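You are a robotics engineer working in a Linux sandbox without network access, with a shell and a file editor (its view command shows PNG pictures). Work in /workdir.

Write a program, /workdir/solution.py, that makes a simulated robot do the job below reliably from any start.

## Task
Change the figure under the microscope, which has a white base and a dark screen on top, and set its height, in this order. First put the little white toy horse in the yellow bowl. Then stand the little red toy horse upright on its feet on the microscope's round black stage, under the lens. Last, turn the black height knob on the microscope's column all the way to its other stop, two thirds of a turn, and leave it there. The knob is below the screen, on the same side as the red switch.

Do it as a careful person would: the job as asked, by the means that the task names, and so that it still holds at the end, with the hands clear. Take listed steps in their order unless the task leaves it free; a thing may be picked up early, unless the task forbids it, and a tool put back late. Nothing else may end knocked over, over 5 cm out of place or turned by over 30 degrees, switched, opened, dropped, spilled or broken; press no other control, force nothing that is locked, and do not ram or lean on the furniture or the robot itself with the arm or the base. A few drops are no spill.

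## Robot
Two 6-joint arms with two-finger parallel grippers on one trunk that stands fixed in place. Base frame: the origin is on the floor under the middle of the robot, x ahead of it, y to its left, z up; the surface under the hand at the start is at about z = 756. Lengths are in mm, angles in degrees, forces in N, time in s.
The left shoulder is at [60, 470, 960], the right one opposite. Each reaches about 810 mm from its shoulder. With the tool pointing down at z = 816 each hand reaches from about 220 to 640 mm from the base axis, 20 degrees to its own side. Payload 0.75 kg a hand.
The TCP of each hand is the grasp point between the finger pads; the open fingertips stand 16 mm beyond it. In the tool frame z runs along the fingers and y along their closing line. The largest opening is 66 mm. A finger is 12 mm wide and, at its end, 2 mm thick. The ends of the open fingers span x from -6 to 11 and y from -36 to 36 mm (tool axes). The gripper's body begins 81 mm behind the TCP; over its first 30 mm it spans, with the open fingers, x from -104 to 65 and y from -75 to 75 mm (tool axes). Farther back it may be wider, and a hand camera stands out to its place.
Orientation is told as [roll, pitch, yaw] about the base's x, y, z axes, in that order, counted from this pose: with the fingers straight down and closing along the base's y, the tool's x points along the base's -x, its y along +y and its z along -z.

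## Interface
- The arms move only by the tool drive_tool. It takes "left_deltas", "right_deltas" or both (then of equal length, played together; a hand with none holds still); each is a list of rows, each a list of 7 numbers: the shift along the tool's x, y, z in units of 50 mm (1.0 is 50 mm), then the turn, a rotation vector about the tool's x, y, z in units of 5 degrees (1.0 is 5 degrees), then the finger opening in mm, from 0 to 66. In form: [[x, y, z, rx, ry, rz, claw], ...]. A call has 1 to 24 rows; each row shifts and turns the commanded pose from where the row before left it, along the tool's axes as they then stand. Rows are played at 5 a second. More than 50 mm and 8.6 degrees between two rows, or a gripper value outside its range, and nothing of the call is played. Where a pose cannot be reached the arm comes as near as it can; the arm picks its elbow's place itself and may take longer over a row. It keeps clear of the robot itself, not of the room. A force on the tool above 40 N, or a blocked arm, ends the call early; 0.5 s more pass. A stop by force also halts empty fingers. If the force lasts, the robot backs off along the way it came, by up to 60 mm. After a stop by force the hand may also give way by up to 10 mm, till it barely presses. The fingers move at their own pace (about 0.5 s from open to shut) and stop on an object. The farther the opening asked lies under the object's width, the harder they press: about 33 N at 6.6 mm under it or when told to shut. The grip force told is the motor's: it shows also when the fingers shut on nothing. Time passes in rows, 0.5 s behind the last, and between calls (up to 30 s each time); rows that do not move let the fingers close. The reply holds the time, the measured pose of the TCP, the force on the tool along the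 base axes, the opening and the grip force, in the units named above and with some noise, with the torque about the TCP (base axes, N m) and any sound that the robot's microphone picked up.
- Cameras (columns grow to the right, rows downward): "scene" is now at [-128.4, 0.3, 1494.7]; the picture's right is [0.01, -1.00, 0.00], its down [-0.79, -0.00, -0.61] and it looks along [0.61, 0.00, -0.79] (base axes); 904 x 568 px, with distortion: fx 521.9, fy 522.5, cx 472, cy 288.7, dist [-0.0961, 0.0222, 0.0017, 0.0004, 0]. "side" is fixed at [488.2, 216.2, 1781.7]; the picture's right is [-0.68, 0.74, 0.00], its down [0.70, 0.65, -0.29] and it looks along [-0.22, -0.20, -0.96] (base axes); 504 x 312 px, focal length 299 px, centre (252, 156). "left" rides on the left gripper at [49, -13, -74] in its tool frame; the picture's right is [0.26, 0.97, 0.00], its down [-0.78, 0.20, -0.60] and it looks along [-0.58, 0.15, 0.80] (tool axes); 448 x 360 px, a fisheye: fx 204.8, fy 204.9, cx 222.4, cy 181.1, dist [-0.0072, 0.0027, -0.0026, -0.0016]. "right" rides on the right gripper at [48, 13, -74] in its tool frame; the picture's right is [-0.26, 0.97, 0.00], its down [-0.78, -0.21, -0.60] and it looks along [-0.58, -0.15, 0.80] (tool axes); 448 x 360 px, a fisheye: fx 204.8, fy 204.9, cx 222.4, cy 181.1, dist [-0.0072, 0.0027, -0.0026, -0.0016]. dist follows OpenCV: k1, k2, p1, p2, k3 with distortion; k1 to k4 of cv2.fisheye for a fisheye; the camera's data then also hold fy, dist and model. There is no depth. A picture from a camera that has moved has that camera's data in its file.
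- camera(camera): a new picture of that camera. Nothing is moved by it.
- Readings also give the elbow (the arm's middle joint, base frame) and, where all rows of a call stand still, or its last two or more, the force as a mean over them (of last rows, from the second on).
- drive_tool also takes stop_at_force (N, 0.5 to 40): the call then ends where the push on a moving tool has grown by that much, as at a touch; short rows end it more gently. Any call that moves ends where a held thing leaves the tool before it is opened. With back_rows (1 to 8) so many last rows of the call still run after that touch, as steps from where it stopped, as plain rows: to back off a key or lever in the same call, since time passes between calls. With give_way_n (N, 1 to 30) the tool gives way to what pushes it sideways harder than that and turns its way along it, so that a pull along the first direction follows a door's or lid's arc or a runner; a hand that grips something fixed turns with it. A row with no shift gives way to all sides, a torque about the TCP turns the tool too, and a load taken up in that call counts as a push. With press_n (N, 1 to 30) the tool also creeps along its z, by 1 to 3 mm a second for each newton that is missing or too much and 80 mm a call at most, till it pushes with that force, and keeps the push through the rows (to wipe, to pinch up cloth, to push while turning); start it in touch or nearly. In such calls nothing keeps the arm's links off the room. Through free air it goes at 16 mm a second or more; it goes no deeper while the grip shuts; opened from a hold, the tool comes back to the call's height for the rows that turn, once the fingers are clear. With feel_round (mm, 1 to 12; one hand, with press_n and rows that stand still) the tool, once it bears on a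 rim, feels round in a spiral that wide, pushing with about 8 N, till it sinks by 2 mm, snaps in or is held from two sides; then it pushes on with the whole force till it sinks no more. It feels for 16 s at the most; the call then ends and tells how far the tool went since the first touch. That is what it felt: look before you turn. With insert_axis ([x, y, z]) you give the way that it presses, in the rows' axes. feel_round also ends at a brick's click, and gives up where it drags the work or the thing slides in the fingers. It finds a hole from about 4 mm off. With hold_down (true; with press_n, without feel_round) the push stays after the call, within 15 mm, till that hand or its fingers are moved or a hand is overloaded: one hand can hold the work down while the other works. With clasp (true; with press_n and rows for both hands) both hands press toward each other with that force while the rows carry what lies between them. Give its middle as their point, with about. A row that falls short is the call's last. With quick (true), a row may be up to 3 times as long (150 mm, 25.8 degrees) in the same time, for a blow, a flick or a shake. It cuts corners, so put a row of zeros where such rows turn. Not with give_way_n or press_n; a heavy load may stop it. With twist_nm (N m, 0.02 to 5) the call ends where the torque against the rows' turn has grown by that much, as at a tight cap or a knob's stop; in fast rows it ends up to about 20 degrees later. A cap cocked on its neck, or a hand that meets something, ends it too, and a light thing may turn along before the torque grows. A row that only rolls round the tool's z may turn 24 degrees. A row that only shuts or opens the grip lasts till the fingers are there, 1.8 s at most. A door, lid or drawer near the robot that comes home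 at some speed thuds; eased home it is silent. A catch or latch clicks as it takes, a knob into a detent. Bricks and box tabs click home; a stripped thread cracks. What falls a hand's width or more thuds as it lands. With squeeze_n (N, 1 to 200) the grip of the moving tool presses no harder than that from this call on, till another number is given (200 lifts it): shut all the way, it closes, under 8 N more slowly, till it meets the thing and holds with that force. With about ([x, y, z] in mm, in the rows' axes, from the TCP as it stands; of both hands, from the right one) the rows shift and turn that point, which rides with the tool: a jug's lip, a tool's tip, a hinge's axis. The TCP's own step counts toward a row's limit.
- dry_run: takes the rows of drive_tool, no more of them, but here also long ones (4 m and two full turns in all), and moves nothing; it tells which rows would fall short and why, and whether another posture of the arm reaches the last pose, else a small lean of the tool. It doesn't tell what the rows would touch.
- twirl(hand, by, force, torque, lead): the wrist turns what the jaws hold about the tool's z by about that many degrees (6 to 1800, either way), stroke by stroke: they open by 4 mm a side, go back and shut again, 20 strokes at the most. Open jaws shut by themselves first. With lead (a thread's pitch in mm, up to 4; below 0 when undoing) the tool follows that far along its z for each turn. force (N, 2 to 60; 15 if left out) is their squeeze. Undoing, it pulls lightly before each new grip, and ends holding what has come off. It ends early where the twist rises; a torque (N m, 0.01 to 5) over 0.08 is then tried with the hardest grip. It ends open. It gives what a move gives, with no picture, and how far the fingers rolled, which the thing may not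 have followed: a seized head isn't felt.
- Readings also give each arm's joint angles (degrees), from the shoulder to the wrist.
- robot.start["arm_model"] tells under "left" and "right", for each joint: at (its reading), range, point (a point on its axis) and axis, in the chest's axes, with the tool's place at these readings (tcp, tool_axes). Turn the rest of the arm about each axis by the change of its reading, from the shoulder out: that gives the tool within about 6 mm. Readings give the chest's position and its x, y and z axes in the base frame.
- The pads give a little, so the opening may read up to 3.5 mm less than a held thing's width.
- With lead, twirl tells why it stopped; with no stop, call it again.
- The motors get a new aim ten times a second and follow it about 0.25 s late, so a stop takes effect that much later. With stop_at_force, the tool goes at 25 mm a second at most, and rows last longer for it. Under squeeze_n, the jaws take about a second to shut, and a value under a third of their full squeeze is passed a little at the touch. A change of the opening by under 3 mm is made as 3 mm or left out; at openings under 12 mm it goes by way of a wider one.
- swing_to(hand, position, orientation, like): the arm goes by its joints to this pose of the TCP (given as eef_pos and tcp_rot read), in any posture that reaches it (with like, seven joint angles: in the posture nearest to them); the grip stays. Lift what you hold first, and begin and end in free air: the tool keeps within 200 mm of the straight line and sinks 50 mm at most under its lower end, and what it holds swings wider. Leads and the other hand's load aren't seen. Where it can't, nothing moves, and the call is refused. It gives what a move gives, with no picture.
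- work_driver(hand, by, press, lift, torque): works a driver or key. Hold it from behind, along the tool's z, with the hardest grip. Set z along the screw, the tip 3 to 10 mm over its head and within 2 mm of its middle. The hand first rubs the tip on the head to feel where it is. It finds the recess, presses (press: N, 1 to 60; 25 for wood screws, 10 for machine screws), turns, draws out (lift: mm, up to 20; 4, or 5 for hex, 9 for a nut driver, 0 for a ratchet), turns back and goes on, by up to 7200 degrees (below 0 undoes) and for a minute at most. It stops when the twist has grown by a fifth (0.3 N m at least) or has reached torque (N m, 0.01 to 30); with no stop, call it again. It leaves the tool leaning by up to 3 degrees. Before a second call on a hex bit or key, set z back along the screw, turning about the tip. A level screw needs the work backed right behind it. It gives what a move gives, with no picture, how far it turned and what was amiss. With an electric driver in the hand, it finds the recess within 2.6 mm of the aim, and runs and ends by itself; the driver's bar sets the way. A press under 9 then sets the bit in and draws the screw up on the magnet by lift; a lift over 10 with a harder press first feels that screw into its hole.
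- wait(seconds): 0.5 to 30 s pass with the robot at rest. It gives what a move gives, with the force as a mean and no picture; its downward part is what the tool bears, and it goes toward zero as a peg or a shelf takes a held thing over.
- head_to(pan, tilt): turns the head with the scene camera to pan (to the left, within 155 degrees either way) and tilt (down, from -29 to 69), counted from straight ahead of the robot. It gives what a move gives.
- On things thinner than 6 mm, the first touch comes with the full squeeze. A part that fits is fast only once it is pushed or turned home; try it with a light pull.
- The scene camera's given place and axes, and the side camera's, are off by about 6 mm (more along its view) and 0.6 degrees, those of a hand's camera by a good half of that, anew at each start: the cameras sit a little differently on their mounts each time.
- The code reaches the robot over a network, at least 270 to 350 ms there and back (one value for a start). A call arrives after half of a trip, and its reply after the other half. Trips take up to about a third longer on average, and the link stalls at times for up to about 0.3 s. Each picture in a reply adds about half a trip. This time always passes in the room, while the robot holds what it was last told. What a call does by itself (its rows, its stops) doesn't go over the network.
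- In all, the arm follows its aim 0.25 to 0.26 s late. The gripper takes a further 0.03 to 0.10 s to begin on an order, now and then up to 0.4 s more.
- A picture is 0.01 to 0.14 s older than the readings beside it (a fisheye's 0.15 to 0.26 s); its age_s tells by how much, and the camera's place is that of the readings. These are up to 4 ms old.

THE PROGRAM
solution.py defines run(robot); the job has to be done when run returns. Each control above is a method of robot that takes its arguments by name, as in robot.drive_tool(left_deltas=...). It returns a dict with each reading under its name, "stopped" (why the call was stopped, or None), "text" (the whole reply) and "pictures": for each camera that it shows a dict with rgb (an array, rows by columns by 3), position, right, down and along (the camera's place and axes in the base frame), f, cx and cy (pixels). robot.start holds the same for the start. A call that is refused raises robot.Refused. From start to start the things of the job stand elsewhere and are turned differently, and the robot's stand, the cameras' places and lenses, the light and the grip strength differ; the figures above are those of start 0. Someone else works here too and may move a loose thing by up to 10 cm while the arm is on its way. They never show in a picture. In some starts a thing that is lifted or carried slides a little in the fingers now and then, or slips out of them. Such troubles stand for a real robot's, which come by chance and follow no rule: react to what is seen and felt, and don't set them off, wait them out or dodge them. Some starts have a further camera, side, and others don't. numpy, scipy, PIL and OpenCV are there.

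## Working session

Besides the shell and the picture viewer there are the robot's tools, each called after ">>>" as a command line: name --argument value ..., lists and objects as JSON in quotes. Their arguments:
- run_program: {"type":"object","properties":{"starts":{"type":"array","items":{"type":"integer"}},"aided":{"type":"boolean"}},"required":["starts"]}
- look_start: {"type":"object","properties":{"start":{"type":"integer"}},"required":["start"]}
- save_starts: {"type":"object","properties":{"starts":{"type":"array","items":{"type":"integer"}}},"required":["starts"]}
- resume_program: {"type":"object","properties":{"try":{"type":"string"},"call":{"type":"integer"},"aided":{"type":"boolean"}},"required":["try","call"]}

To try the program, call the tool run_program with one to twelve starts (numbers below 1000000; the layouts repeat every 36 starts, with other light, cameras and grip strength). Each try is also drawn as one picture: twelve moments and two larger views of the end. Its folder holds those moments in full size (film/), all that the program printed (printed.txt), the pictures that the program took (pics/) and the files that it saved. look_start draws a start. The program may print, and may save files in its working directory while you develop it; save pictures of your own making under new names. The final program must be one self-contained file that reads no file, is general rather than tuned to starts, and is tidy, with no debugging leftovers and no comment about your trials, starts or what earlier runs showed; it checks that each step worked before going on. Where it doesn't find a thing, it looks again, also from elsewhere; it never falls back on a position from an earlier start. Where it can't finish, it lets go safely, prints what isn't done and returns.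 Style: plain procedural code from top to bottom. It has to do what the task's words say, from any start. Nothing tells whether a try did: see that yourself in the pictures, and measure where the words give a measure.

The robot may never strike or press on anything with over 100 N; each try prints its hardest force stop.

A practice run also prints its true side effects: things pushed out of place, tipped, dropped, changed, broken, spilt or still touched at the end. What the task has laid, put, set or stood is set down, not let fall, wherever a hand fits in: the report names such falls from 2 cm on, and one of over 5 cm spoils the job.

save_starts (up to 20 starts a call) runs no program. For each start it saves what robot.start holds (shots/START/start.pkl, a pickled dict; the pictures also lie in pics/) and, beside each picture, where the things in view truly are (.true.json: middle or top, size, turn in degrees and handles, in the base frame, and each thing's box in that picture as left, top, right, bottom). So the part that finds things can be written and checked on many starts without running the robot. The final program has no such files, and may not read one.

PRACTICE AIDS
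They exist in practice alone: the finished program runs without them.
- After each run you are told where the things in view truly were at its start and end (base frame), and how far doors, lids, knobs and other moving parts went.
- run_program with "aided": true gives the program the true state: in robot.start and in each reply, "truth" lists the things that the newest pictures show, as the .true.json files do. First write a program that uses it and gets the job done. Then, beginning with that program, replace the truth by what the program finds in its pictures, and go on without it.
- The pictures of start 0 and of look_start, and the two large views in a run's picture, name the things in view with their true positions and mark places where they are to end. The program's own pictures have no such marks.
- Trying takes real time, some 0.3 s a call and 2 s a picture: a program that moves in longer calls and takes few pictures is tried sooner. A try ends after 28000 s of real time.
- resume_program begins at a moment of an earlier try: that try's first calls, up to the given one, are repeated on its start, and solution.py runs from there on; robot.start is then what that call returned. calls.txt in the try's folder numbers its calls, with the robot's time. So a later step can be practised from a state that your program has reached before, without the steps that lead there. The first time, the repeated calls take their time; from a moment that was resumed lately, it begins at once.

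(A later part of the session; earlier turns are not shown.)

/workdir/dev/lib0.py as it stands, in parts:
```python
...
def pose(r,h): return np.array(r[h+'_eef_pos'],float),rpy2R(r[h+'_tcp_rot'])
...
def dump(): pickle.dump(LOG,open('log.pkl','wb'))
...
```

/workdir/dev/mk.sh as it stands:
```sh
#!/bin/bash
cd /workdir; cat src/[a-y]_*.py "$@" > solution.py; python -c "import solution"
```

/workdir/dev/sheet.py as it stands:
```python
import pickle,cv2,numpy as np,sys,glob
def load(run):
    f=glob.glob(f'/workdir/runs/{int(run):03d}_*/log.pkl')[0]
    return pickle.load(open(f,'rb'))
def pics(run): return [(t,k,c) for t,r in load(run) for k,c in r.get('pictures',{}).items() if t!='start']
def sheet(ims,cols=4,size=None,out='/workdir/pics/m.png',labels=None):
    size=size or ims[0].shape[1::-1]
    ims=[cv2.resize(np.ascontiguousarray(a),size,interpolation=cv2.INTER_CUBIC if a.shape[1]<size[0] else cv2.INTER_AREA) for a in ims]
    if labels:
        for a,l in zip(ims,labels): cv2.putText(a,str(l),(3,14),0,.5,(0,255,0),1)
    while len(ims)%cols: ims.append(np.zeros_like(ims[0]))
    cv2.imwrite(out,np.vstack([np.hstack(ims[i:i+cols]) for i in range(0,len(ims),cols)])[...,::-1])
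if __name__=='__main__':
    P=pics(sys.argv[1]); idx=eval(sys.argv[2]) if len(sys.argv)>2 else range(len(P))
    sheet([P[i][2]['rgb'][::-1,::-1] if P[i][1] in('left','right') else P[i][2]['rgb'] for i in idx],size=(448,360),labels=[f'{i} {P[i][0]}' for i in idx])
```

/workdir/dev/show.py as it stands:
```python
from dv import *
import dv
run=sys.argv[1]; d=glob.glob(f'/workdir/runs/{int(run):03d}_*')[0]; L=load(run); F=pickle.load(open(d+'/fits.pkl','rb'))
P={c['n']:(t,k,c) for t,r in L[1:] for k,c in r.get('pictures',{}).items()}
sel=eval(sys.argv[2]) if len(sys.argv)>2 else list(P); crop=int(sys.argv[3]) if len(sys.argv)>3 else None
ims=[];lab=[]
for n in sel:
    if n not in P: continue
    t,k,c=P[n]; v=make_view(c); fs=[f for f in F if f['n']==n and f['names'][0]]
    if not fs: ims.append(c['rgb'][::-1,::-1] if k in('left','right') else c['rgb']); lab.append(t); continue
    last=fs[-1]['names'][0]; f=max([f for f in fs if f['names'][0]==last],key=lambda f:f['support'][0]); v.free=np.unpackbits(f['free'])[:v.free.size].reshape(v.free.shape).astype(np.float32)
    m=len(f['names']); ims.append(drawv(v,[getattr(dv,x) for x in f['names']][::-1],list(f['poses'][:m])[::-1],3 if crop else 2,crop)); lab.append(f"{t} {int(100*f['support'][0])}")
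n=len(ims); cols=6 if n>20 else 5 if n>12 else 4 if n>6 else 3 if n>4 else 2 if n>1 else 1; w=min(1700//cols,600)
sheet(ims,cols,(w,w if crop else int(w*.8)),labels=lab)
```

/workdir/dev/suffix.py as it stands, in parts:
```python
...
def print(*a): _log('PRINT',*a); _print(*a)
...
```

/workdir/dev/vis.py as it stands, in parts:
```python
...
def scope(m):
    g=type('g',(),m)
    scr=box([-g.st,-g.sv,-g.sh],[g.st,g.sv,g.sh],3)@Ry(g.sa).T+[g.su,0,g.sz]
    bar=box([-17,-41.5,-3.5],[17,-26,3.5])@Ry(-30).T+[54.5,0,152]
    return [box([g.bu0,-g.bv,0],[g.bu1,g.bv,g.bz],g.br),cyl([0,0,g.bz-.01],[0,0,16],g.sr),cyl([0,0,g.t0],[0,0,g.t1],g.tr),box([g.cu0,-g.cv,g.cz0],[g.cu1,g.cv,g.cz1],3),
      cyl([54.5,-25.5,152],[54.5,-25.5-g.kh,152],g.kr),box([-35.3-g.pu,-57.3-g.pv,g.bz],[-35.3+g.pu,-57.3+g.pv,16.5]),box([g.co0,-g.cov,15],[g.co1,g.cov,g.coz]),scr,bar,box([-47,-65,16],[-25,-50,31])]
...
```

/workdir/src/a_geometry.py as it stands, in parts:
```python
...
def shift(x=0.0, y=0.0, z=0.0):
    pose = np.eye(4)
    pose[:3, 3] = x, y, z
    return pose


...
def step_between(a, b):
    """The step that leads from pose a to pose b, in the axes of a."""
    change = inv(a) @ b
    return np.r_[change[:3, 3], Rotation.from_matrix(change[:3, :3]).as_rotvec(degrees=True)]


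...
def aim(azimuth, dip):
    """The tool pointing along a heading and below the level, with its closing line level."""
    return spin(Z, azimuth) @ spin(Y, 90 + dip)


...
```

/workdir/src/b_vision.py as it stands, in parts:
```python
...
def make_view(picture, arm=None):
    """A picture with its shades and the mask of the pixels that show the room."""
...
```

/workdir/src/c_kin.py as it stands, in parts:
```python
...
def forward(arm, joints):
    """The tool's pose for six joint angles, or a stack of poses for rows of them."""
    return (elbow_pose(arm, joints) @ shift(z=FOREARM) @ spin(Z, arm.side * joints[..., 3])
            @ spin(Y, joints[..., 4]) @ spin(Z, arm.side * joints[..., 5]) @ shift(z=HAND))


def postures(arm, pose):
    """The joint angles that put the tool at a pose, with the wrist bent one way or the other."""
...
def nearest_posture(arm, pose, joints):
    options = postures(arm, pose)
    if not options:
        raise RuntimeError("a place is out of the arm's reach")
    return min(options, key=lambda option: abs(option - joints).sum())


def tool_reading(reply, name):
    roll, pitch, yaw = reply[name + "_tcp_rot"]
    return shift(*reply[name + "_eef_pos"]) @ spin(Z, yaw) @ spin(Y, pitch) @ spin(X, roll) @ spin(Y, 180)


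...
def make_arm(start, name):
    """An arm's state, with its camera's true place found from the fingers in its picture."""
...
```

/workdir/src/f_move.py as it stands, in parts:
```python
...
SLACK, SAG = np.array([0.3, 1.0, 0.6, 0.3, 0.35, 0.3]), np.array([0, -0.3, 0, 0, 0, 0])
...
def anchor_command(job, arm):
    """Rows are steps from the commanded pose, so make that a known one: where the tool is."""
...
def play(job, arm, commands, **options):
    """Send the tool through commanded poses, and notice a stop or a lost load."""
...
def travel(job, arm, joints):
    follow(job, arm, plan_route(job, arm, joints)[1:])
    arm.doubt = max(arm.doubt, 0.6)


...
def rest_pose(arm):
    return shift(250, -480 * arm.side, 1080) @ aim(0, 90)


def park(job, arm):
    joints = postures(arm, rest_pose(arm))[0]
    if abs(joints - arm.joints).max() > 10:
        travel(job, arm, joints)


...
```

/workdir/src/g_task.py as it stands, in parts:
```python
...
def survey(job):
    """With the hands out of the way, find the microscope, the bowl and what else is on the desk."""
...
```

```bash
cd /workdir/dev; cut -c1-220 ../runs/009*/trace.txt | head -70; python show.py 9
```

```text
    fit make_arm<run None [90] [-0.4  3.  -0.7 -0.3  0.1 -0. ]
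    fit make_arm<run None [79] [ 3.5  2.7  5.  -0.1 -0.  -0.2]
#1 drive_tool  12 t 3.8 [251.8, 481.8, 1078.8] q [ -4 -31 115   1  96  -4] F [11 -1  5] Mz -0.08 gap 65.9 0.0  {"left joints allow a turn about the tool's z of": [170.0, -180.0]}
#2 swing_to anchor_command 0 t 4.9 [251.5, 482.0, 1078.3] q [ -4 -31 115   1  96  -4] F [0 1 2] Mz 0.02 gap 65.9 0.1  
#3 drive_tool  12 t 8.2 [251.3, -477.0, 1080.1] q [ -3 -31 115   1  97  -3] F [10  1  6] Mz 0.08 gap 65.9 0.0  {"right joints allow a turn about the tool's z of": [170.0, -170.0]}
#4 swing_to anchor_command 0 t 9.3 [251.3, -478.0, 1080.4] q [ -3 -32 115   1  97  -3] F [ 2 -2  5] Mz -0.07 gap 65.9 0.1  
#6 camera scene survey
      truth [491.0, -22.0, 795.0] 90.0 0 [772.0, 817.0]
      truth [393.0, -300.0, 779.0] 56.0 0 [756.0, 801.0]
    fit find_microscope<survey MICROSCOPE [88] [-7.1  1.3  5.6  0.2 -0.1  0.3]
    fit align<find_bowl BOWL [100  86] [0.9 2.5 0.  0.  0.  0.  0.  0.  0.  0.  0.  0. ]
#7 camera scene locate_horse<pick_up<put_white_in_bowl
      truth [491.0, -22.0, 795.0] 90.0 0 [772.0, 817.0]
      truth [393.0, -300.0, 779.0] 56.0 0 [756.0, 801.0]
    fit align<find_horse WHITE_HORSE [100  87] [ 1.6  1.1  0.   0.3  0.6 -0.2  0.   0.   0.   0.   0.   0. ]
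    fit align<find_horse WHITE_HORSE [100  88] [ 0.7 -0.6  0.   0.   0.   0.5  0.   0.   0.   0.   0.   0. ]
    fit align<find_horse WHITE_HORSE [89 88] [-0.2 -0.9 -0.   0.3  0.3 -0.6  0.   0.   0.   0.   0.   0. ]
    fit align<find_horse WHITE_HORSE [97 88] [ 0.9 -0.4  0.   0.   0.  -8.9  0.   0.   0.   0.   0.   0. ]
    fit align<find_horse WHITE_HORSE [88 88] [ 0.6 -0.6  0.   0.   0.   0.6  0.   0.   0.   0.   0.   0. ]
    choose az -20 dip 40 way [0. 0. 0.] q [ 61.  42.  80. -64.  34.  89.] room [33.2] 0.0 s
    route room [129 130 141 164 193 191 129 101  84  60  41  33] zmax 1078.0 0.4 s
#8 drive_tool travel<peer_at<locate_horse<pick_u 24 t 20.3 [388.0, 107.2, 910.1] q [ 59  21  97 -36  51  58] F [-8 14  1] Mz -0.04 gap 65.9 0.0  {"left joints allow a turn about the tool's z of": [230.0, -110.0]}
#9 drive_tool travel<peer_at<locate_horse<pick_u 11 t 23.3 [446.3, -15.5, 844.0] q [ 61  43  80 -64  34  89] F [2 0 0] Mz -0.04 gap 65.9 0.1  {"left joints allow a turn about the tool's z of": [260.0, -80.0]}
    miss [ -0.9   3.7 -12.1] [-18  82  52  -3 -36  18] sag [  9 -75 -28   1  19 -10] slack [29 71 78 28 22 23]
#10 camera left take_bearings<peer_at<locate_horse
      truth [491.0, -22.0, 795.0] 90.0 0 [772.0, 817.0]
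      truth [393.0, -300.0, 779.0] 56.0 0 [756.0, 801.0]
    fit take_bearings<peer_at MICROSCOPE [83] [-1.4  0.6 -1.5  5.2  0.2 -4.3]
    fit align<find_horse WHITE_HORSE [93 87] [-0.3 -0.1  0.   0.   0.   1.3 -0.  -0.  -0.   0.1  0.  -0.1]
    fit align<find_horse WHITE_HORSE [98 87] [-0.   0.7  0.   0.   0.  14.5 -0.  -0.  -0.   0.1  0.  -0.1]
    fit align<find_horse WHITE_HORSE [42 87] [-0.6  0.3  0.   0.   0.  -0.9 -0.   0.  -0.   0.1  0.  -0.1]
    fit align<find_horse WHITE_HORSE [57 85] [ 1.4  0.2  0.  -3.3  0.4  3.8  0.  -0.  -0.   0.1  0.  -0.1]
    fit align<find_horse WHITE_HORSE [61 85] [ 1.5  0.3  0.  -3.3  0.5  4.4  0.  -0.  -0.   0.1  0.  -0.1]
    choose az -71 dip 28 way [-0.3  0.9  0.2] q [ 37.  42.  98. -62. -33.  41.] room [11.3] 0.1 s
    route room [19 31 46 42 44 43 47 30] zmax 847.0 0.3 s
#11 drive_tool travel<pick_up<put_white_in_bowl 24 t 34.0 [349.4, -96.2, 825.0] q [  62   43   86 -107   -2   -3] F [ 0 -1 -1] Mz 0.07 gap 45.0 0.0  {"left joints allow a turn about the tool's z of": [190.0, -200.0]}
#12 drive_tool travel<pick_up<put_white_in_bowl 21 t 39.1 [446.3, 31.6, 809.0] q [ 39  42  98 -69 -33  46] F [ 8 -5 -5] Mz -0.08 gap 45.0 0.1  {"left joints allow a turn about the tool's z of": [220.0, -130.0]}
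    miss [ 3.3 -0.1 -5.1] [ -22   92 -108 -126   31   86] sag [  21 -125   30   60    2  -57] slack [21 59 40  9 33  9]
#13 camera left take_bearings<pick_up<put_white_in_bowl
      truth [491.0, -22.0, 795.0] 90.0 0 [772.0, 817.0]
      truth [393.0, -300.0, 779.0] 56.0 0 [756.0, 801.0]
    fit take_bearings<pick_up MICROSCOPE [75] [ 0.3 -0.3  0.2 -2.  -0.2  2.8]
    fit align<pick_up WHITE_HORSE [95 78] [-1.4  0.4  0.   0.   0.   0.3 -0.   0.  -0.  -0.2 -0.   0.1]
#14 drive_tool glide<pick_up<put_white_in_bowl 9 t 43.1 [460.9, -8.0, 805.6] q [ 42  47  89 -68 -29  48] F [2 0 1] Mz 0.08 gap 45.0 0.1  {"left joints allow a turn about the tool's z of": [220.0, -120.0]}
    miss [-2.5 -0.5  1.5] [ 32 -49  62  77  34 -77] sag [  4 -98  -3  17 -15 -15] slack [10 76 62 35 21 35]
#15 drive_tool glide<pick_up<put_white_in_bowl 5 t 45.0 [460.8, -7.7, 802.7] q [ 42  48  88 -68 -29  48] F [ 1 -3 -1] Mz -0.08 gap 45.0 0.1  {"left joints allow a turn about the tool's z of": [220.0, -120.0]}
    miss [-2.6 -0.2 -1.3] [ 10  -1  25 -25 -20 -14] sag [ -1 -98 -17  31  -4  -7] slack [14 76 70 27 14 40]
#16 drive_tool glide<pick_up<put_white_in_bowl 5 t 46.9 [462.3, -7.5, 802.7] q [ 42  48  88 -68 -29  48] F [ 2 -2 -1] Mz -0.06 gap 45.0 0.1  {"left joints allow a turn about the tool's z of": [220.0, -120.0]}
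    miss [-1.1  0.1 -1.4] [15  0 23 50 21 -6] sag [ -9 -98 -30   3 -16  -4] slack [19 76 79  9 10 43]
#17 camera left take_bearings<pick_up<put_white_in_bowl
      truth [491.0, -22.0, 795.0] 90.0 0 [772.0, 817.0]
      truth [393.0, -300.0, 779.0] 56.0 0 [756.0, 801.0]
    fit take_bearings<pick_up MICROSCOPE [79] [-0.  -0.   0.  -0.3  0.   0.3]
    fit align<pick_up WHITE_HORSE [78 84] [-0.  -0.1  0.   0.   0.   0.6 -0.   0.1 -0.  -0.  -0.   0. ]
#18 drive_tool glide<pick_up<put_white_in_bowl 8 t 51.0 [474.3, -37.7, 795.8] q [ 43  53  79 -72 -27  54] F [ 3 -4  0] Mz -0.01 gap 45.0 0.1  {"left joints allow a turn about the tool's z of": [230.0, -120.0]}
    miss [ 0.6 -2.1  2.6] [ 11  -3 -44 -39  10  67] sag [-15 -96  -5  25 -21 -41] slack [15 77 63  9 10 19]
#19 drive_tool glide<pick_up<put_white_in_bowl 5 t 52.8 [475.0, -33.5, 792.3] q [ 43  53  80 -71 -27  52] F [ 6 -6 -1] Mz 0.07 gap 45.0 0.0  {"left joints allow a turn about the tool's z of": [230.0, -120.0]}
    miss [ 1.3  2.2 -1. ] [ -15   -4   34   91    9 -124] sag [ -7 -94 -24 -24 -26  26] slack [10 78 51  9 13  9]
#20 drive_tool glide<pick_up<put_white_in_bowl 5 t 54.7 [471.3, -34.6, 790.6] q [ 43  53  80 -73 -27  54] F [-1  0  1] Mz 0.03 gap 45.0 0.2  {"left joints allow a turn about the tool's z of": [230.0, -120.0]}
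    miss [-2.4  0.9 -2.6] [  3   0  30 -76  -8  49] sag [ -8 -94 -40  17 -22   0] slack [ 9 78 62  9 10  9]
#21 drive_tool glide<pick_up<put_white_in_bowl 5 t 56.6 [474.0, -35.3, 793.1] q [ 43  53  80 -72 -27  54] F [ 3 -4 -2] Mz -0.06 gap 45.0 0.0  {"left joints allow a turn about the tool's z of": [230.0, -120.0]}
    miss [ 0.3  0.3 -0.1] [ -7   4  -4 -13  -9  -4] sag [ -4 -96 -38  24 -17   2] slack [ 9 78 61 13 14  9]
#22 camera left take_bearings<pick_up<put_white_in_bowl
      truth [491.0, -22.0, 795.0] 90.0 0 [772.0, 817.0]
      truth [393.0, -300.0, 779.0] 56.0 0 [756.0, 801.0]
    fit take_bearings<pick_up MICROSCOPE [80] [ 0.   0.  -0.2 -0.5  0.1  0.5]
    fit align<pick_up WHITE_HORSE [43 84] [ 0.3 -0.6  0.   0.   0.   0.2 -0.   0.1 -0.  -0.1 -0.1  0. ]
Traceback (most recent call last):
  File "solution.py", line 1095, in run
    try: _run(_Proxy(robot))
```

View /workdir/pics/m.png

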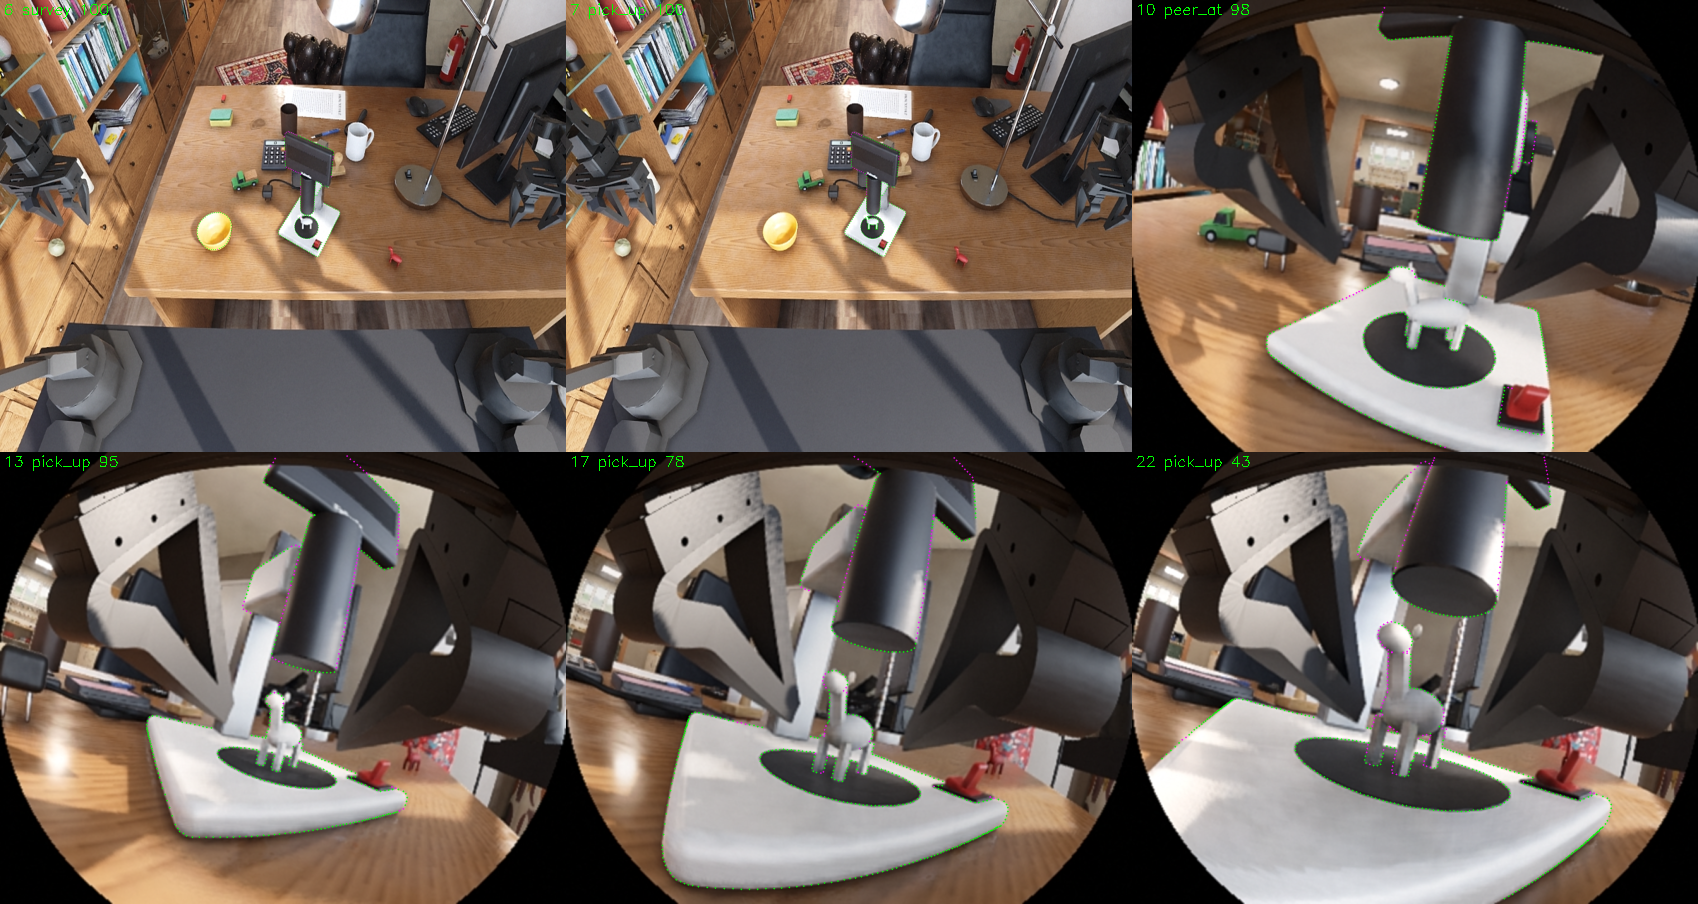

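```bash
cd /workdir/dev; python - <<'E'
from dv import *
np.set_printoptions(precision=2)
L=load(9); a=make_arm(L[0][1],'left')
for t,r in L[1:]:
    if 'left_eef_pos' in r:
        q=np.delete(r['left_joint angles'],2); T=tool_reading(r,'left'); print(t,q,nearest_posture(a,T,q)-q,step_between(T,forward(a,q)))
    elif 'left' in r['pictures']:
        v=make_view(r['pictures']['left']); print(t,'cam',nearest_posture(a,v.pose@inv(a.mount),q)-q,step_between(T,v.pose@inv(a.mount)))
print(L[20][1]['text'])
E
sed -n 19,22p ../runs/009*/calls.txt | cut -c1-600
```

```text
1 play [ -4.1 -31.3 115.2   0.6  96.4  -3.9] [-0.02 -0.01  0.14 -0.02 -0.08 -0.06] [-0.13 -0.13 -0.67  0.02 -0.04 -0.03]
2 anchor_command [ -4.4 -31.3 115.3   0.8  96.4  -4.3] [ 0.02  0.    0.13 -0.03 -0.07  0.1 ] [-0.13 -0.04 -0.66  0.02 -0.06  0.09]
3 play [ -4.4 -31.3 115.3   0.8  96.4  -4.3] [ 0.02  0.    0.13 -0.03 -0.07  0.1 ] [-0.13 -0.04 -0.66  0.02 -0.06  0.09]
4 anchor_command [ -4.4 -31.3 115.3   0.8  96.4  -4.3] [ 0.02  0.    0.13 -0.03 -0.07  0.1 ] [-0.13 -0.04 -0.66  0.02 -0.06  0.09]
5 survey [ -4.4 -31.3 115.3   0.8  96.4  -4.3] [ 0.02  0.    0.13 -0.03 -0.07  0.1 ] [-0.13 -0.04 -0.66  0.02 -0.06  0.09]
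8 follow [ 58.6  20.7  97.1 -35.8  50.8  57.6] [-0.06 -0.03  0.   -0.03 -0.12  0.03] [ 0.6  -0.17  0.   -0.07  0.1   0.07]
9 follow [ 60.7  42.9  80.3 -64.3  33.5  89.1] [-0.01  0.01 -0.03 -0.09 -0.08  0.17] [ 0.35  0.28 -0.06 -0.08  0.07  0.1 ]
10 peer_at cam [ 0.02  0.08 -0.07 -0.22  0.04  0.18] [ 0.2   0.15  0.23 -0.11 -0.04  0.13]
11 follow [  62.3   42.8   86.  -106.9   -2.    -3.2] [ 0.01  0.04 -0.04  1.65 -0.03 -1.63] [ 0.23 -0.21 -0.22  0.06  0.04  0.01]
12 follow [ 38.6  42.1  98.  -68.6 -33.   46. ] [ 0.04  0.05  0.04  0.18 -0.02 -0.17] [-0.41  0.39 -0.28 -0.01  0.01  0.01]
13 pick_up cam [ 0.07  0.14 -0.02  0.14 -0.01 -0.28] [ 0.4  -0.23  0.5   0.04  0.04  0.15]
14 follow [ 41.8  47.1  88.8 -67.6 -29.   47.6] [-0.01  0.01 -0.01  0.25  0.03 -0.08] [ 0.22 -0.51  0.01  0.12  0.07  0.14]
15 follow [ 41.6  47.6  88.4 -68.4 -29.4  48.2] [-0.03 -0.01  0.02  0.04 -0.11 -0.05] [ 0.21 -0.01  0.17 -0.04  0.08 -0.01]
16 follow [ 41.6  47.6  88.4 -67.8 -29.2  48.3] [ 0.02 -0.01  0.01  0.18  0.11 -0.08] [ 0.04 -0.3  -0.04  0.12 -0.01  0.07]
17 pick_up cam [-0.01  0.09 -0.1   0.09  0.05 -0.15] [ 0.29  0.15  0.35  0.05 -0.01  0.15]
18 follow [ 43.3  52.7  79.1 -72.1 -26.7  54.4] [-0.01  0.04 -0.01  0.02 -0.04 -0.03] [-0.3  -0.   -0.11 -0.03  0.01  0.01]
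19 follow [ 43.   52.7  79.8 -70.9 -26.8  52.5] [ 0.03  0.03  0.07  0.12  0.05 -0.04] [-0.76  0.28 -0.17  0.02 -0.07  0.1 ]
20 follow [ 43.2  52.8  79.7 -72.7 -26.9  54.4] [ 0.01 -0.03  0.13  0.25 -0.02 -0.22] [-0.29  0.19  0.18  0.02  0.02  0.05]
21 follow [ 43.1  52.8  79.5 -71.9 -26.9  53.7] [ 0.01  0.   -0.01  0.08 -0.03 -0.04] [ 0.22  0.13 -0.07 -0.01  0.05  0.02]
22 pick_up cam [ 0.03  0.06 -0.04  0.06  0.   -0.19] [ 0.43 -0.11  0.27 -0.    0.05  0.17]
time: 54.7
left_eef_pos: [471.3, -34.6, 790.6]
left_tcp_rot: [0.2, -59.8, -73.4]
left_ft_force: [-1.4, 0.5, 1.4]
left_moment: [0.12, -0.06, 0.09]
left_finger_gap: 45.0
left_gripper_force: 0.2
left_joint angles: [43.2, 52.8, 0.0, 79.7, -72.7, -26.9, 54.4]
left_elbow: [260.1, 281.9, 1093.9]
right_eef_pos: [251.3, -477.5, 1080.3]
right_tcp_rot: [0.6, 0.2, -0.1]
right_ft_force: [1.1, -1.8, 4.6]
right_moment: [0.02, 0.03, 0.06]
right_finger_gap: 65.9
right_gripper_force: 0.0
right_joint angles: [-2.9, -31.5, 0.0, 115.2, 0.6, 96.6, -2.8]
right_elbow: [-46.2, -464.9, 1247.0]
left joints allow a turn about the tool's z of: [230.0, -120.0]
chest position: [-0.2, -0.0, 960.2]
chest axes: [[1.0, 0.0, 0.0], [0.0, 1.0, 0.0], [0.0, 0.0, 1.0]]
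head pan, tilt: [0.1, 50.1]
19 52.8 s drive_tool
20 54.7 s drive_tool
21 56.6 s drive_tool
22 56.9 s camera
```

```bash
cd /workdir/dev; python - <<'E'
from dv import *
np.set_printoptions(precision=2)
L=load(8); A={h:make_arm(L[0][1],h) for h in('left','right')}
D=pickle.load(open(glob.glob('../runs/008*/fr.pkl')[0],'rb'))
prev=None
for i,(h,p,R,r,k) in enumerate(D[90:150]):
    T=shift(*p); T[:3,:3]=R; q=np.delete(r[h+'_joint angles'],2); c=nearest_posture(A[h],T,q)
    if i%30==0: print(q)
    elif prev is not None: print(k,' '.join('%6.1f>%5.2f'%x for x in zip(prev-c,q-c)))
    prev=q
E
```

```text
[ 10.2  13.7 129.6 -71.5 -46.1  38.3]
1   -0.4>-0.38   -1.4>-1.40    1.1> 0.87   -0.5>-0.51   -0.7>-0.56    0.9> 0.96
0    1.8> 0.63   -1.1>-1.15   -3.2> 0.01   -3.2> 0.00    1.1> 0.44    7.2> 0.80
0    2.8> 0.53   -2.5>-1.28    3.5> 0.92   11.1> 0.50    3.8> 0.29   -5.3> 0.59
0   -0.3>-0.04    0.2> 0.18   -4.3>-0.20   -6.2>-0.56   -1.4>-0.73    3.7> 0.96
1   -0.0>-0.04    0.2> 0.18   -0.2>-0.00   -0.6>-0.16   -0.7>-0.63    1.0> 0.86
0    2.6> 0.70    2.7> 0.66   -2.0>-0.03    3.6> 0.54    1.8> 0.36   -2.6> 0.40
0    1.1> 0.47    1.2> 1.04   -0.6>-0.21    1.1> 0.57    1.8>-0.18    0.4> 0.35
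0    0.7> 0.51    0.2> 0.20    0.2> 0.20   -5.5>-0.13   -3.1>-0.55    8.6> 1.00
1    0.5> 0.51    0.2> 0.20    0.2> 0.20   -0.1> 0.07   -0.6>-0.45    1.0> 1.00
0   -0.7> 0.03    2.1> 1.12    1.0> 0.67    2.9> 0.33   -3.1>-0.71   -6.4> 0.12
0    2.6> 0.54   -1.5>-0.88    2.9> 0.69    4.5> 0.68    3.6> 0.05   -0.3> 0.24
0    2.7> 0.49    0.7> 0.81    2.6> 0.88    5.2> 1.06    1.8>-0.07   -2.9>-0.25
1    0.5> 0.49    0.8> 0.81    0.9> 0.68    1.1> 0.86   -0.1>-0.07   -0.3>-0.15
0    1.6> 0.47    1.6> 1.26   -0.3>-0.19    2.7> 1.07    0.7>-0.11    1.8> 0.32
0   -0.1>-0.13    3.3> 1.38   -2.3>-0.44   -1.7>-0.19   -1.6>-0.97   -0.2> 0.29
0   -1.9> 0.02   -7.9>-0.63   -3.6>-0.40  -13.1>-0.30    1.5>-0.30   14.3> 0.73
1    0.0> 0.02   -0.6>-0.43   -0.4>-0.40   -0.3>-0.10   -0.3>-0.30    0.7> 0.63
0    1.7> 0.53   -2.4>-0.69   -0.8>-0.16   -1.4> 0.55    2.9>-0.30    9.3> 0.45
0    1.2> 0.46   -0.5>-0.40    3.1> 0.85    8.8> 1.18   -2.3>-0.65   -9.0>-0.41
0   -1.6>-0.09    7.1> 1.34   -3.3>-0.59   -0.6>-0.29   -3.1>-0.92   -3.7> 0.09
1   -0.1>-0.09    1.3> 1.24   -0.6>-0.49   -0.3>-0.29   -0.9>-0.92    0.1> 0.09
0   -0.7> 0.13    1.7> 1.20   -0.3>-0.26   -1.4> 0.16    0.4>-0.16   -2.3>-0.02
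0    0.1> 0.48    3.9> 1.17   -0.6>-0.13    3.4> 1.28   -2.2>-0.45    0.5> 0.10
0    1.8> 0.61   -1.5>-0.33    6.3> 0.51    8.0> 1.16   -1.1>-0.50   -9.2>-0.59
1    0.6> 0.51   -0.3>-0.23    0.5> 0.41    1.2> 0.86   -0.5>-0.50   -0.6>-0.49
0    1.1> 0.50   -1.2>-0.32    0.3> 0.29    1.1> 1.01    0.8>-0.13   -0.4>-0.39
0    1.1> 0.53   -2.5>-0.34    1.1> 0.43   -0.7> 0.35    0.5>-0.12    3.0> 0.32
0   -0.7> 0.28    4.7> 1.40   -2.6>-0.30    0.7> 0.81   -1.9>-0.40   -4.7>-0.40
1    0.3> 0.28    1.4> 1.30   -0.3>-0.20    0.8> 0.71   -0.4>-0.40   -0.4>-0.40
[ 14.2   8.8 138.1 -91.  -59.8  37.3]
1    0.9> 0.81    0.9> 0.77   -0.5>-0.42    0.8> 0.69    0.3> 0.27    0.2> 0.22
0    1.5> 0.70   -4.3>-0.88    3.8> 0.75    4.7> 1.18    3.1> 0.22    2.8> 0.06
0    1.0> 0.49   -0.1>-0.00    1.0> 0.38    2.3> 0.71    1.0>-0.01   -4.2>-0.27
0    0.9> 0.51    3.6> 1.29   -0.1>-0.08    1.5> 0.65    0.2>-0.11   -3.7>-0.30
1    0.5> 0.51    1.3> 1.29   -0.1>-0.08    0.6> 0.55   -0.1>-0.11   -0.3>-0.20
0    1.4> 0.68   -1.3>-0.97    0.9> 0.65    1.6> 0.98    0.9> 0.15    3.5> 0.11
0    0.2> 0.30   -0.7>-0.51   -1.9>-0.57   -4.9>-0.03   -2.4>-0.65    1.8> 0.26
0    0.7> 0.58    3.9> 1.11    2.2> 0.68    7.6> 0.91    1.5> 0.34   -9.4>-0.27
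1    0.6> 0.58    1.1> 1.11    0.7> 0.58    0.9> 0.81    0.3> 0.34   -0.3>-0.27
0    0.9> 0.49    0.8> 0.77   -1.1>-0.53   -4.6> 0.23   -0.5>-0.49    5.4> 0.04
0    0.7> 0.46   -1.2>-0.68    2.9> 0.70    5.2> 0.71    2.7> 0.20   -4.6>-0.42
0    0.3> 0.32    1.1> 1.08   -2.8>-0.68   -3.2>-0.22   -2.5>-0.60    4.7> 0.66
1    0.3> 0.32    1.1> 1.08   -0.7>-0.48   -0.2>-0.12   -0.6>-0.50    0.7> 0.46
0    0.3> 0.27   -1.1>-0.65   -0.5>-0.50    1.5> 0.56    0.8>-0.25    1.6>-0.01
0    0.4> 0.41   -1.4>-0.88   -2.3>-0.48   -3.9> 0.11   -0.9>-0.24    5.6> 0.39
0   -8.3> 0.14    3.3> 1.34   -2.7>-0.67   -1.6> 0.44   -9.4>-0.40   -7.2>-0.21
1    0.1> 0.34    1.3> 1.14   -0.7>-0.67    0.4> 0.44   -0.4>-0.20   -0.2> 0.09
0    3.3> 0.81   -3.7>-0.82   -1.1>-0.58   -2.2> 0.59    5.3> 0.45    7.8> 0.42
0    0.3> 0.45   -1.3>-0.83   -0.7>-0.41   -0.5> 0.46    0.6> 0.14    5.7> 0.42
0    5.4> 0.52    6.7> 1.02    1.1> 0.56    9.5> 0.73    1.8>-0.05  -15.6>-0.26
1    0.5> 0.42    1.0> 0.92    0.6> 0.56    0.7> 0.43   -0.0>-0.05   -0.3>-0.16
0   -2.0>-0.08   -0.1>-0.14   -0.7>-0.44   -5.0>-0.49    0.2> 0.03    5.3> 0.76
0   -1.3> 0.08    2.4> 0.97   -0.8>-0.29    2.2> 0.89   -3.0>-0.55   -4.2>-0.63
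0    2.7> 0.51   -4.1>-1.05    6.5> 0.79    3.3> 0.45    1.8> 0.21   -0.3> 0.19
1    0.5> 0.41   -1.0>-1.05    0.8> 0.69    0.4> 0.35    0.2> 0.11    0.2> 0.19
0    0.6> 0.18   -4.3>-1.29    1.0> 0.76   -1.3>-0.11    4.1> 0.31    3.7> 0.62
0    0.4> 0.26    0.7> 1.02   -0.4>-0.15    0.9> 0.59   -2.6>-0.50   -3.3>-0.40
0   -0.4>-0.20   -0.1>-0.10    3.5> 1.02    0.1> 0.21   -1.4>-0.50    0.0> 0.05
1   -0.2>-0.10   -0.1>-0.10    1.0> 0.92    0.2> 0.21   -0.5>-0.40    0.0> 0.05
```

```bash
cd /workdir/dev; cat > x1.py <<'E'
def run(robot):
    import pickle
    job = SimpleNamespace(robot=robot, scope=None, bowl=None, white=None, red=None,
                          arms={name: make_arm(robot.start, name) for name in ("left", "right")})
    for arm in job.arms.values():
        arm.sag, arm.slack, arm.held, arm.way, arm.doubt = SAG, SLACK, None, None, 1.0
        play(job, arm, [rest_pose(arm)])
        anchor_command(job, arm)
    survey(job); rng=np.random.default_rng(0); D=[]; S=np.array([.3,1.1,.65,.55,.4,.5])
    for h,T in (('left',shift(-40,110,150)@aim(-75,28)),('right',shift(-130,-30,140)@aim(0,30))):
        arm=job.arms[h]; q0=postures(arm,shift(*job.scope[:3,3])@T)[1]; travel(job,arm,q0)
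        for prof in 'ABC':
            for i in range(20):
                q=q0+rng.normal(size=6)*(.5 if i%4 else 1.5); a=arm.joints.copy(); l=S*np.sign(q-a)
                C={'A':[a+l,q+l,q+l,q+l,q],'B':[a+l/2,a+l,a+l+(q-a)*.4,a+l+(q-a)*.8,q+l,q+l,q+l,q+l*.66,q+l*.33,q],'C':[a+l,a+l+(q-a)*.4,a+l+(q-a)*.8,q+l]}[prof]
                play(job,arm,forward(arm,np.array(C))); D.append((h,prof,a,q,arm.joints.copy()))
        park(job,arm)
    pickle.dump(D,open('id.pkl','wb'))
E
./mk.sh dev/x1.py; cat > u6.py <<'E'
from dv import *
np.set_printoptions(precision=2)
for run in sys.argv[1:]:
  D=pickle.load(open(glob.glob(f'../runs/0{run}*/id.pkl')[0],'rb'))
  for h in('left','right'):
    arm=SimpleNamespace(side=1,shoulder=np.zeros(3)); print(run,h,[d[3] for d in D if d[0]==h][0].round())
    for p in sorted({d[1] for d in D}):
        a,q,r=[np.array([d[k] for d in D if d[:2]==(h,p)])[1:] for k in(2,3,4)]; s=np.sign(q-a); m=q-r; o=[]; res=0*m
        for j in range(6):
            A=np.c_[np.ones(len(s)),s[:,j]]; x=np.linalg.lstsq(A,m[:,j],rcond=None)[0]; res[:,j]=m[:,j]-A@x; o.append('%5.2f %5.2f (%.2f)'%(*x,res[:,j].std()))
        print(' ',p,' | '.join(o),(forward(arm,q+res)-forward(arm,q))[:,:3,3].std(0))
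E
```

```text
(no output)
```

>>> run_program --starts '[2,7]' --aided true

```text
start 2: the program ran to its end; ended at 314 s after 135 calls; force stops 0; side effects: none; picture: runs/010_start2/film.png
truly, at the start (base frame, mm): toy horse middle [491.0, -22.0, 795.0], turned 90.0 degrees; trinket bowl middle [455.0, 268.0, 782.0], turned -34.0 degrees; toy horse middle [393.0, -300.0, 779.0], turned 56.0 degrees; coin microscope stage top [491.0, -27.0, 772.0], turned -120.0 degrees; coin microscope focus dial middle [522.0, -83.0, 908.0], turned to 0.0 degrees (shut 0.0, open 240.0); coin microscope middle [512.0, -40.0, 901.0], turned -120.0 degrees; coin microscope lamp switch middle [430.0, -59.0, 777.0], turned to -0.0 degrees (shut 0.0, open 40.0); coin microscope plug middle [605.0, 110.0, 777.0], turned 89.0 degrees; desk lamp arm middle [646.0, -134.0, 1292.0], turned to 0.1 degrees (shut -15.0, open 35.0); coin microscope cord middle [648.0, 35.0, 770.0]; model lorry middle [670.0, 200.0, 776.0], turned 110.0 degrees
truly, at the end (base frame, mm): toy horse middle [491.0, -22.0, 795.0], turned 90.0 degrees; trinket bowl middle [455.0, 268.0, 782.0], turned -34.0 degrees; toy horse middle [393.0, -300.0, 779.0], turned 56.0 degrees; coin microscope stage top [491.0, -27.0, 772.0], turned -120.0 degrees; coin microscope focus dial middle [522.0, -83.0, 908.0], turned to 0.0 degrees (shut 0.0, open 240.0)
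truly, parts that move: coin microscope focus dial turns from 0 (shut) to 240 (open) degrees: 0 at the start, 0 to 0 on the way, 0 at the end; coin microscope lamp switch turns from 0 (shut) to 40 (open) degrees: -0 at the start, -0 to -0 on the way, -0 at the end; desk lamp arm turns from -15 (shut) to 35 (open) degrees: 0.1 at the start, 0.1 to 0.1 on the way, 0.1 at the end; calculator zero key slides from 0 (shut) to 2 (open) mm: -0 at the start, -0 to -0 on the way, -0 at the end; calculator point key slides from 0 (shut) to 2 (open) mm: -0 at the start, -0 to -0 on the way, -0 at the end; calculator one key slides from 0 (shut) to 2 (open) mm: -0 at the start, -0 to -0 on the way, -0 at the end; calculator equals key slides from 0 (shut) to 2 (open) mm: -0 at the start, -0 to -0 on the way, -0 at the end; calculator two key slides from 0 (shut) to 2 (open) mm: -0 at the start, -0 to -0 on the way, -0 at the end

start 7: the program ran to its end; ended at 308 s after 135 calls; force stops 0; side effects: none; picture: runs/010_start7/film.png
truly, at the start (base frame, mm): toy horse middle [441.0, -72.0, 795.0], turned 90.0 degrees; trinket bowl middle [424.0, 136.0, 782.0], turned -124.0 degrees; toy horse middle [352.0, -376.0, 779.0], turned 119.0 degrees; coin microscope stage top [441.0, -77.0, 772.0], turned -120.0 degrees; coin microscope focus dial middle [472.0, -133.0, 908.0], turned to 0.0 degrees (shut 0.0, open 240.0); coin microscope middle [462.0, -89.0, 901.0], turned -120.0 degrees; coin microscope lamp switch middle [380.0, -108.0, 777.0], turned to -0.0 degrees (shut 0.0, open 40.0); coin microscope plug middle [555.0, 60.0, 777.0], turned 89.0 degrees; desk lamp arm middle [596.0, -184.0, 1292.0], turned to 0.1 degrees (shut -15.0, open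 35.0); coin microscope cord middle [598.0, -15.0, 770.0]; model lorry middle [620.0, 150.0, 776.0], turned 110.0 degrees; calculator point key middle [702.0, 56.0, 771.0], slid to -0.0 (shut 0.0, open 2.0); calculator zero key middle [702.0, 78.0, 771.0], slid to -0.0 (shut 0.0, open 2.0); calculator equals key middle [702.0, 34.0, 771.0], slid to -0.0 (shut 0.0, open 2.0); calculator plus key middle [702.0, 12.0, 771.0], slid to -0.0 (shut 0.0, open 2.0); ink pad middle [670.0, -79.0, 764.0], turned 91.0 degrees
truly, at the end (base frame, mm): toy horse middle [441.0, -72.0, 795.0], turned 90.0 degrees; trinket bowl middle [424.0, 136.0, 782.0], turned -124.0 degrees; toy horse middle [352.0, -376.0, 779.0], turned 119.0 degrees; coin microscope stage top [441.0, -77.0, 772.0], turned -120.0 degrees; coin microscope focus dial middle [472.0, -133.0, 908.0], turned to 0.0 degrees (shut 0.0, open 240.0)
truly, parts that move: coin microscope focus dial turns from 0 (shut) to 240 (open) degrees: 0 at the start, 0 to 0 on the way, 0 at the end; coin microscope lamp switch turns from 0 (shut) to 40 (open) degrees: -0 at the start, -0 to -0 on the way, -0 at the end; desk lamp arm turns from -15 (shut) to 35 (open) degrees: 0.1 at the start, 0.1 to 0.1 on the way, 0.1 at the end; calculator point key slides from 0 (shut) to 2 (open) mm: -0 at the start, -0 to -0 on the way, -0 at the end; calculator zero key slides from 0 (shut) to 2 (open) mm: -0 at the start, -0 to -0 on the way, -0 at the end; calculator equals key slides from 0 (shut) to 2 (open) mm: -0 at the start, -0 to -0 on the way, -0 at the end; calculator plus key slides from 0 (shut) to 2 (open) mm: -0 at the start, -0 to -0 on the way, -0 at the end; calculator one key slides from 0 (shut) to 2 (open) mm: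 -0 at the start, -0 to -0 on the way, -0 at the end
```

```bash
cd /workdir/dev; python u6.py 10 11
```

```text
10 left [ 42.  25. 110. -71. -32.  51.]
  A -0.02 -0.09 (0.09) | -0.99 -0.22 (0.37) | -0.35 -0.23 (0.18) |  0.05 -0.21 (0.42) | -0.12 -0.17 (0.15) |  0.06 -0.01 (0.39) [0.77 0.79 3.71]
  B -0.00 -0.10 (0.07) | -1.25 -0.12 (0.32) | -0.23 -0.23 (0.09) |  0.01 -0.17 (0.37) | -0.14 -0.17 (0.11) |  0.12 -0.06 (0.43) [0.64 0.51 3.1 ]
  C  0.02 -0.16 (0.09) | -1.43 -0.04 (0.09) | -0.11 -0.24 (0.09) |  0.69 -0.48 (0.30) | -0.20 -0.14 (0.16) | -0.50 -0.38 (0.32) [0.56 0.57 0.73]
10 right [ 76.  25. 116. 103. -62. -52.]
  A  0.04 -0.10 (0.07) | -0.95 -0.19 (0.36) | -0.26 -0.22 (0.16) | -0.22 -0.19 (0.16) | -0.21 -0.17 (0.09) | -0.00 -0.17 (0.19) [0.5  0.95 2.82]
  B -0.02 -0.12 (0.07) | -1.01 -0.17 (0.27) | -0.32 -0.25 (0.09) | -0.26 -0.23 (0.17) | -0.15 -0.13 (0.13) | -0.09 -0.07 (0.19) [0.44 0.57 2.08]
  C -0.08 -0.13 (0.06) | -1.01 -0.11 (0.30) | -0.31 -0.15 (0.13) | -0.35 -0.37 (0.18) | -0.07 -0.14 (0.11) |  0.05 -0.36 (0.22) [0.48 0.56 2.03]Traceback (most recent call last):
  File "/workdir/dev/u6.py", line 4, in <module>
    D=pickle.load(open(glob.glob(f'../runs/0{run}*/id.pkl')[0],'rb'))
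                       ~~~~~~~~~~~~~~~~~~~~~~~~~~~~~~~~~~~~^^^
IndexError: list index out of range
```

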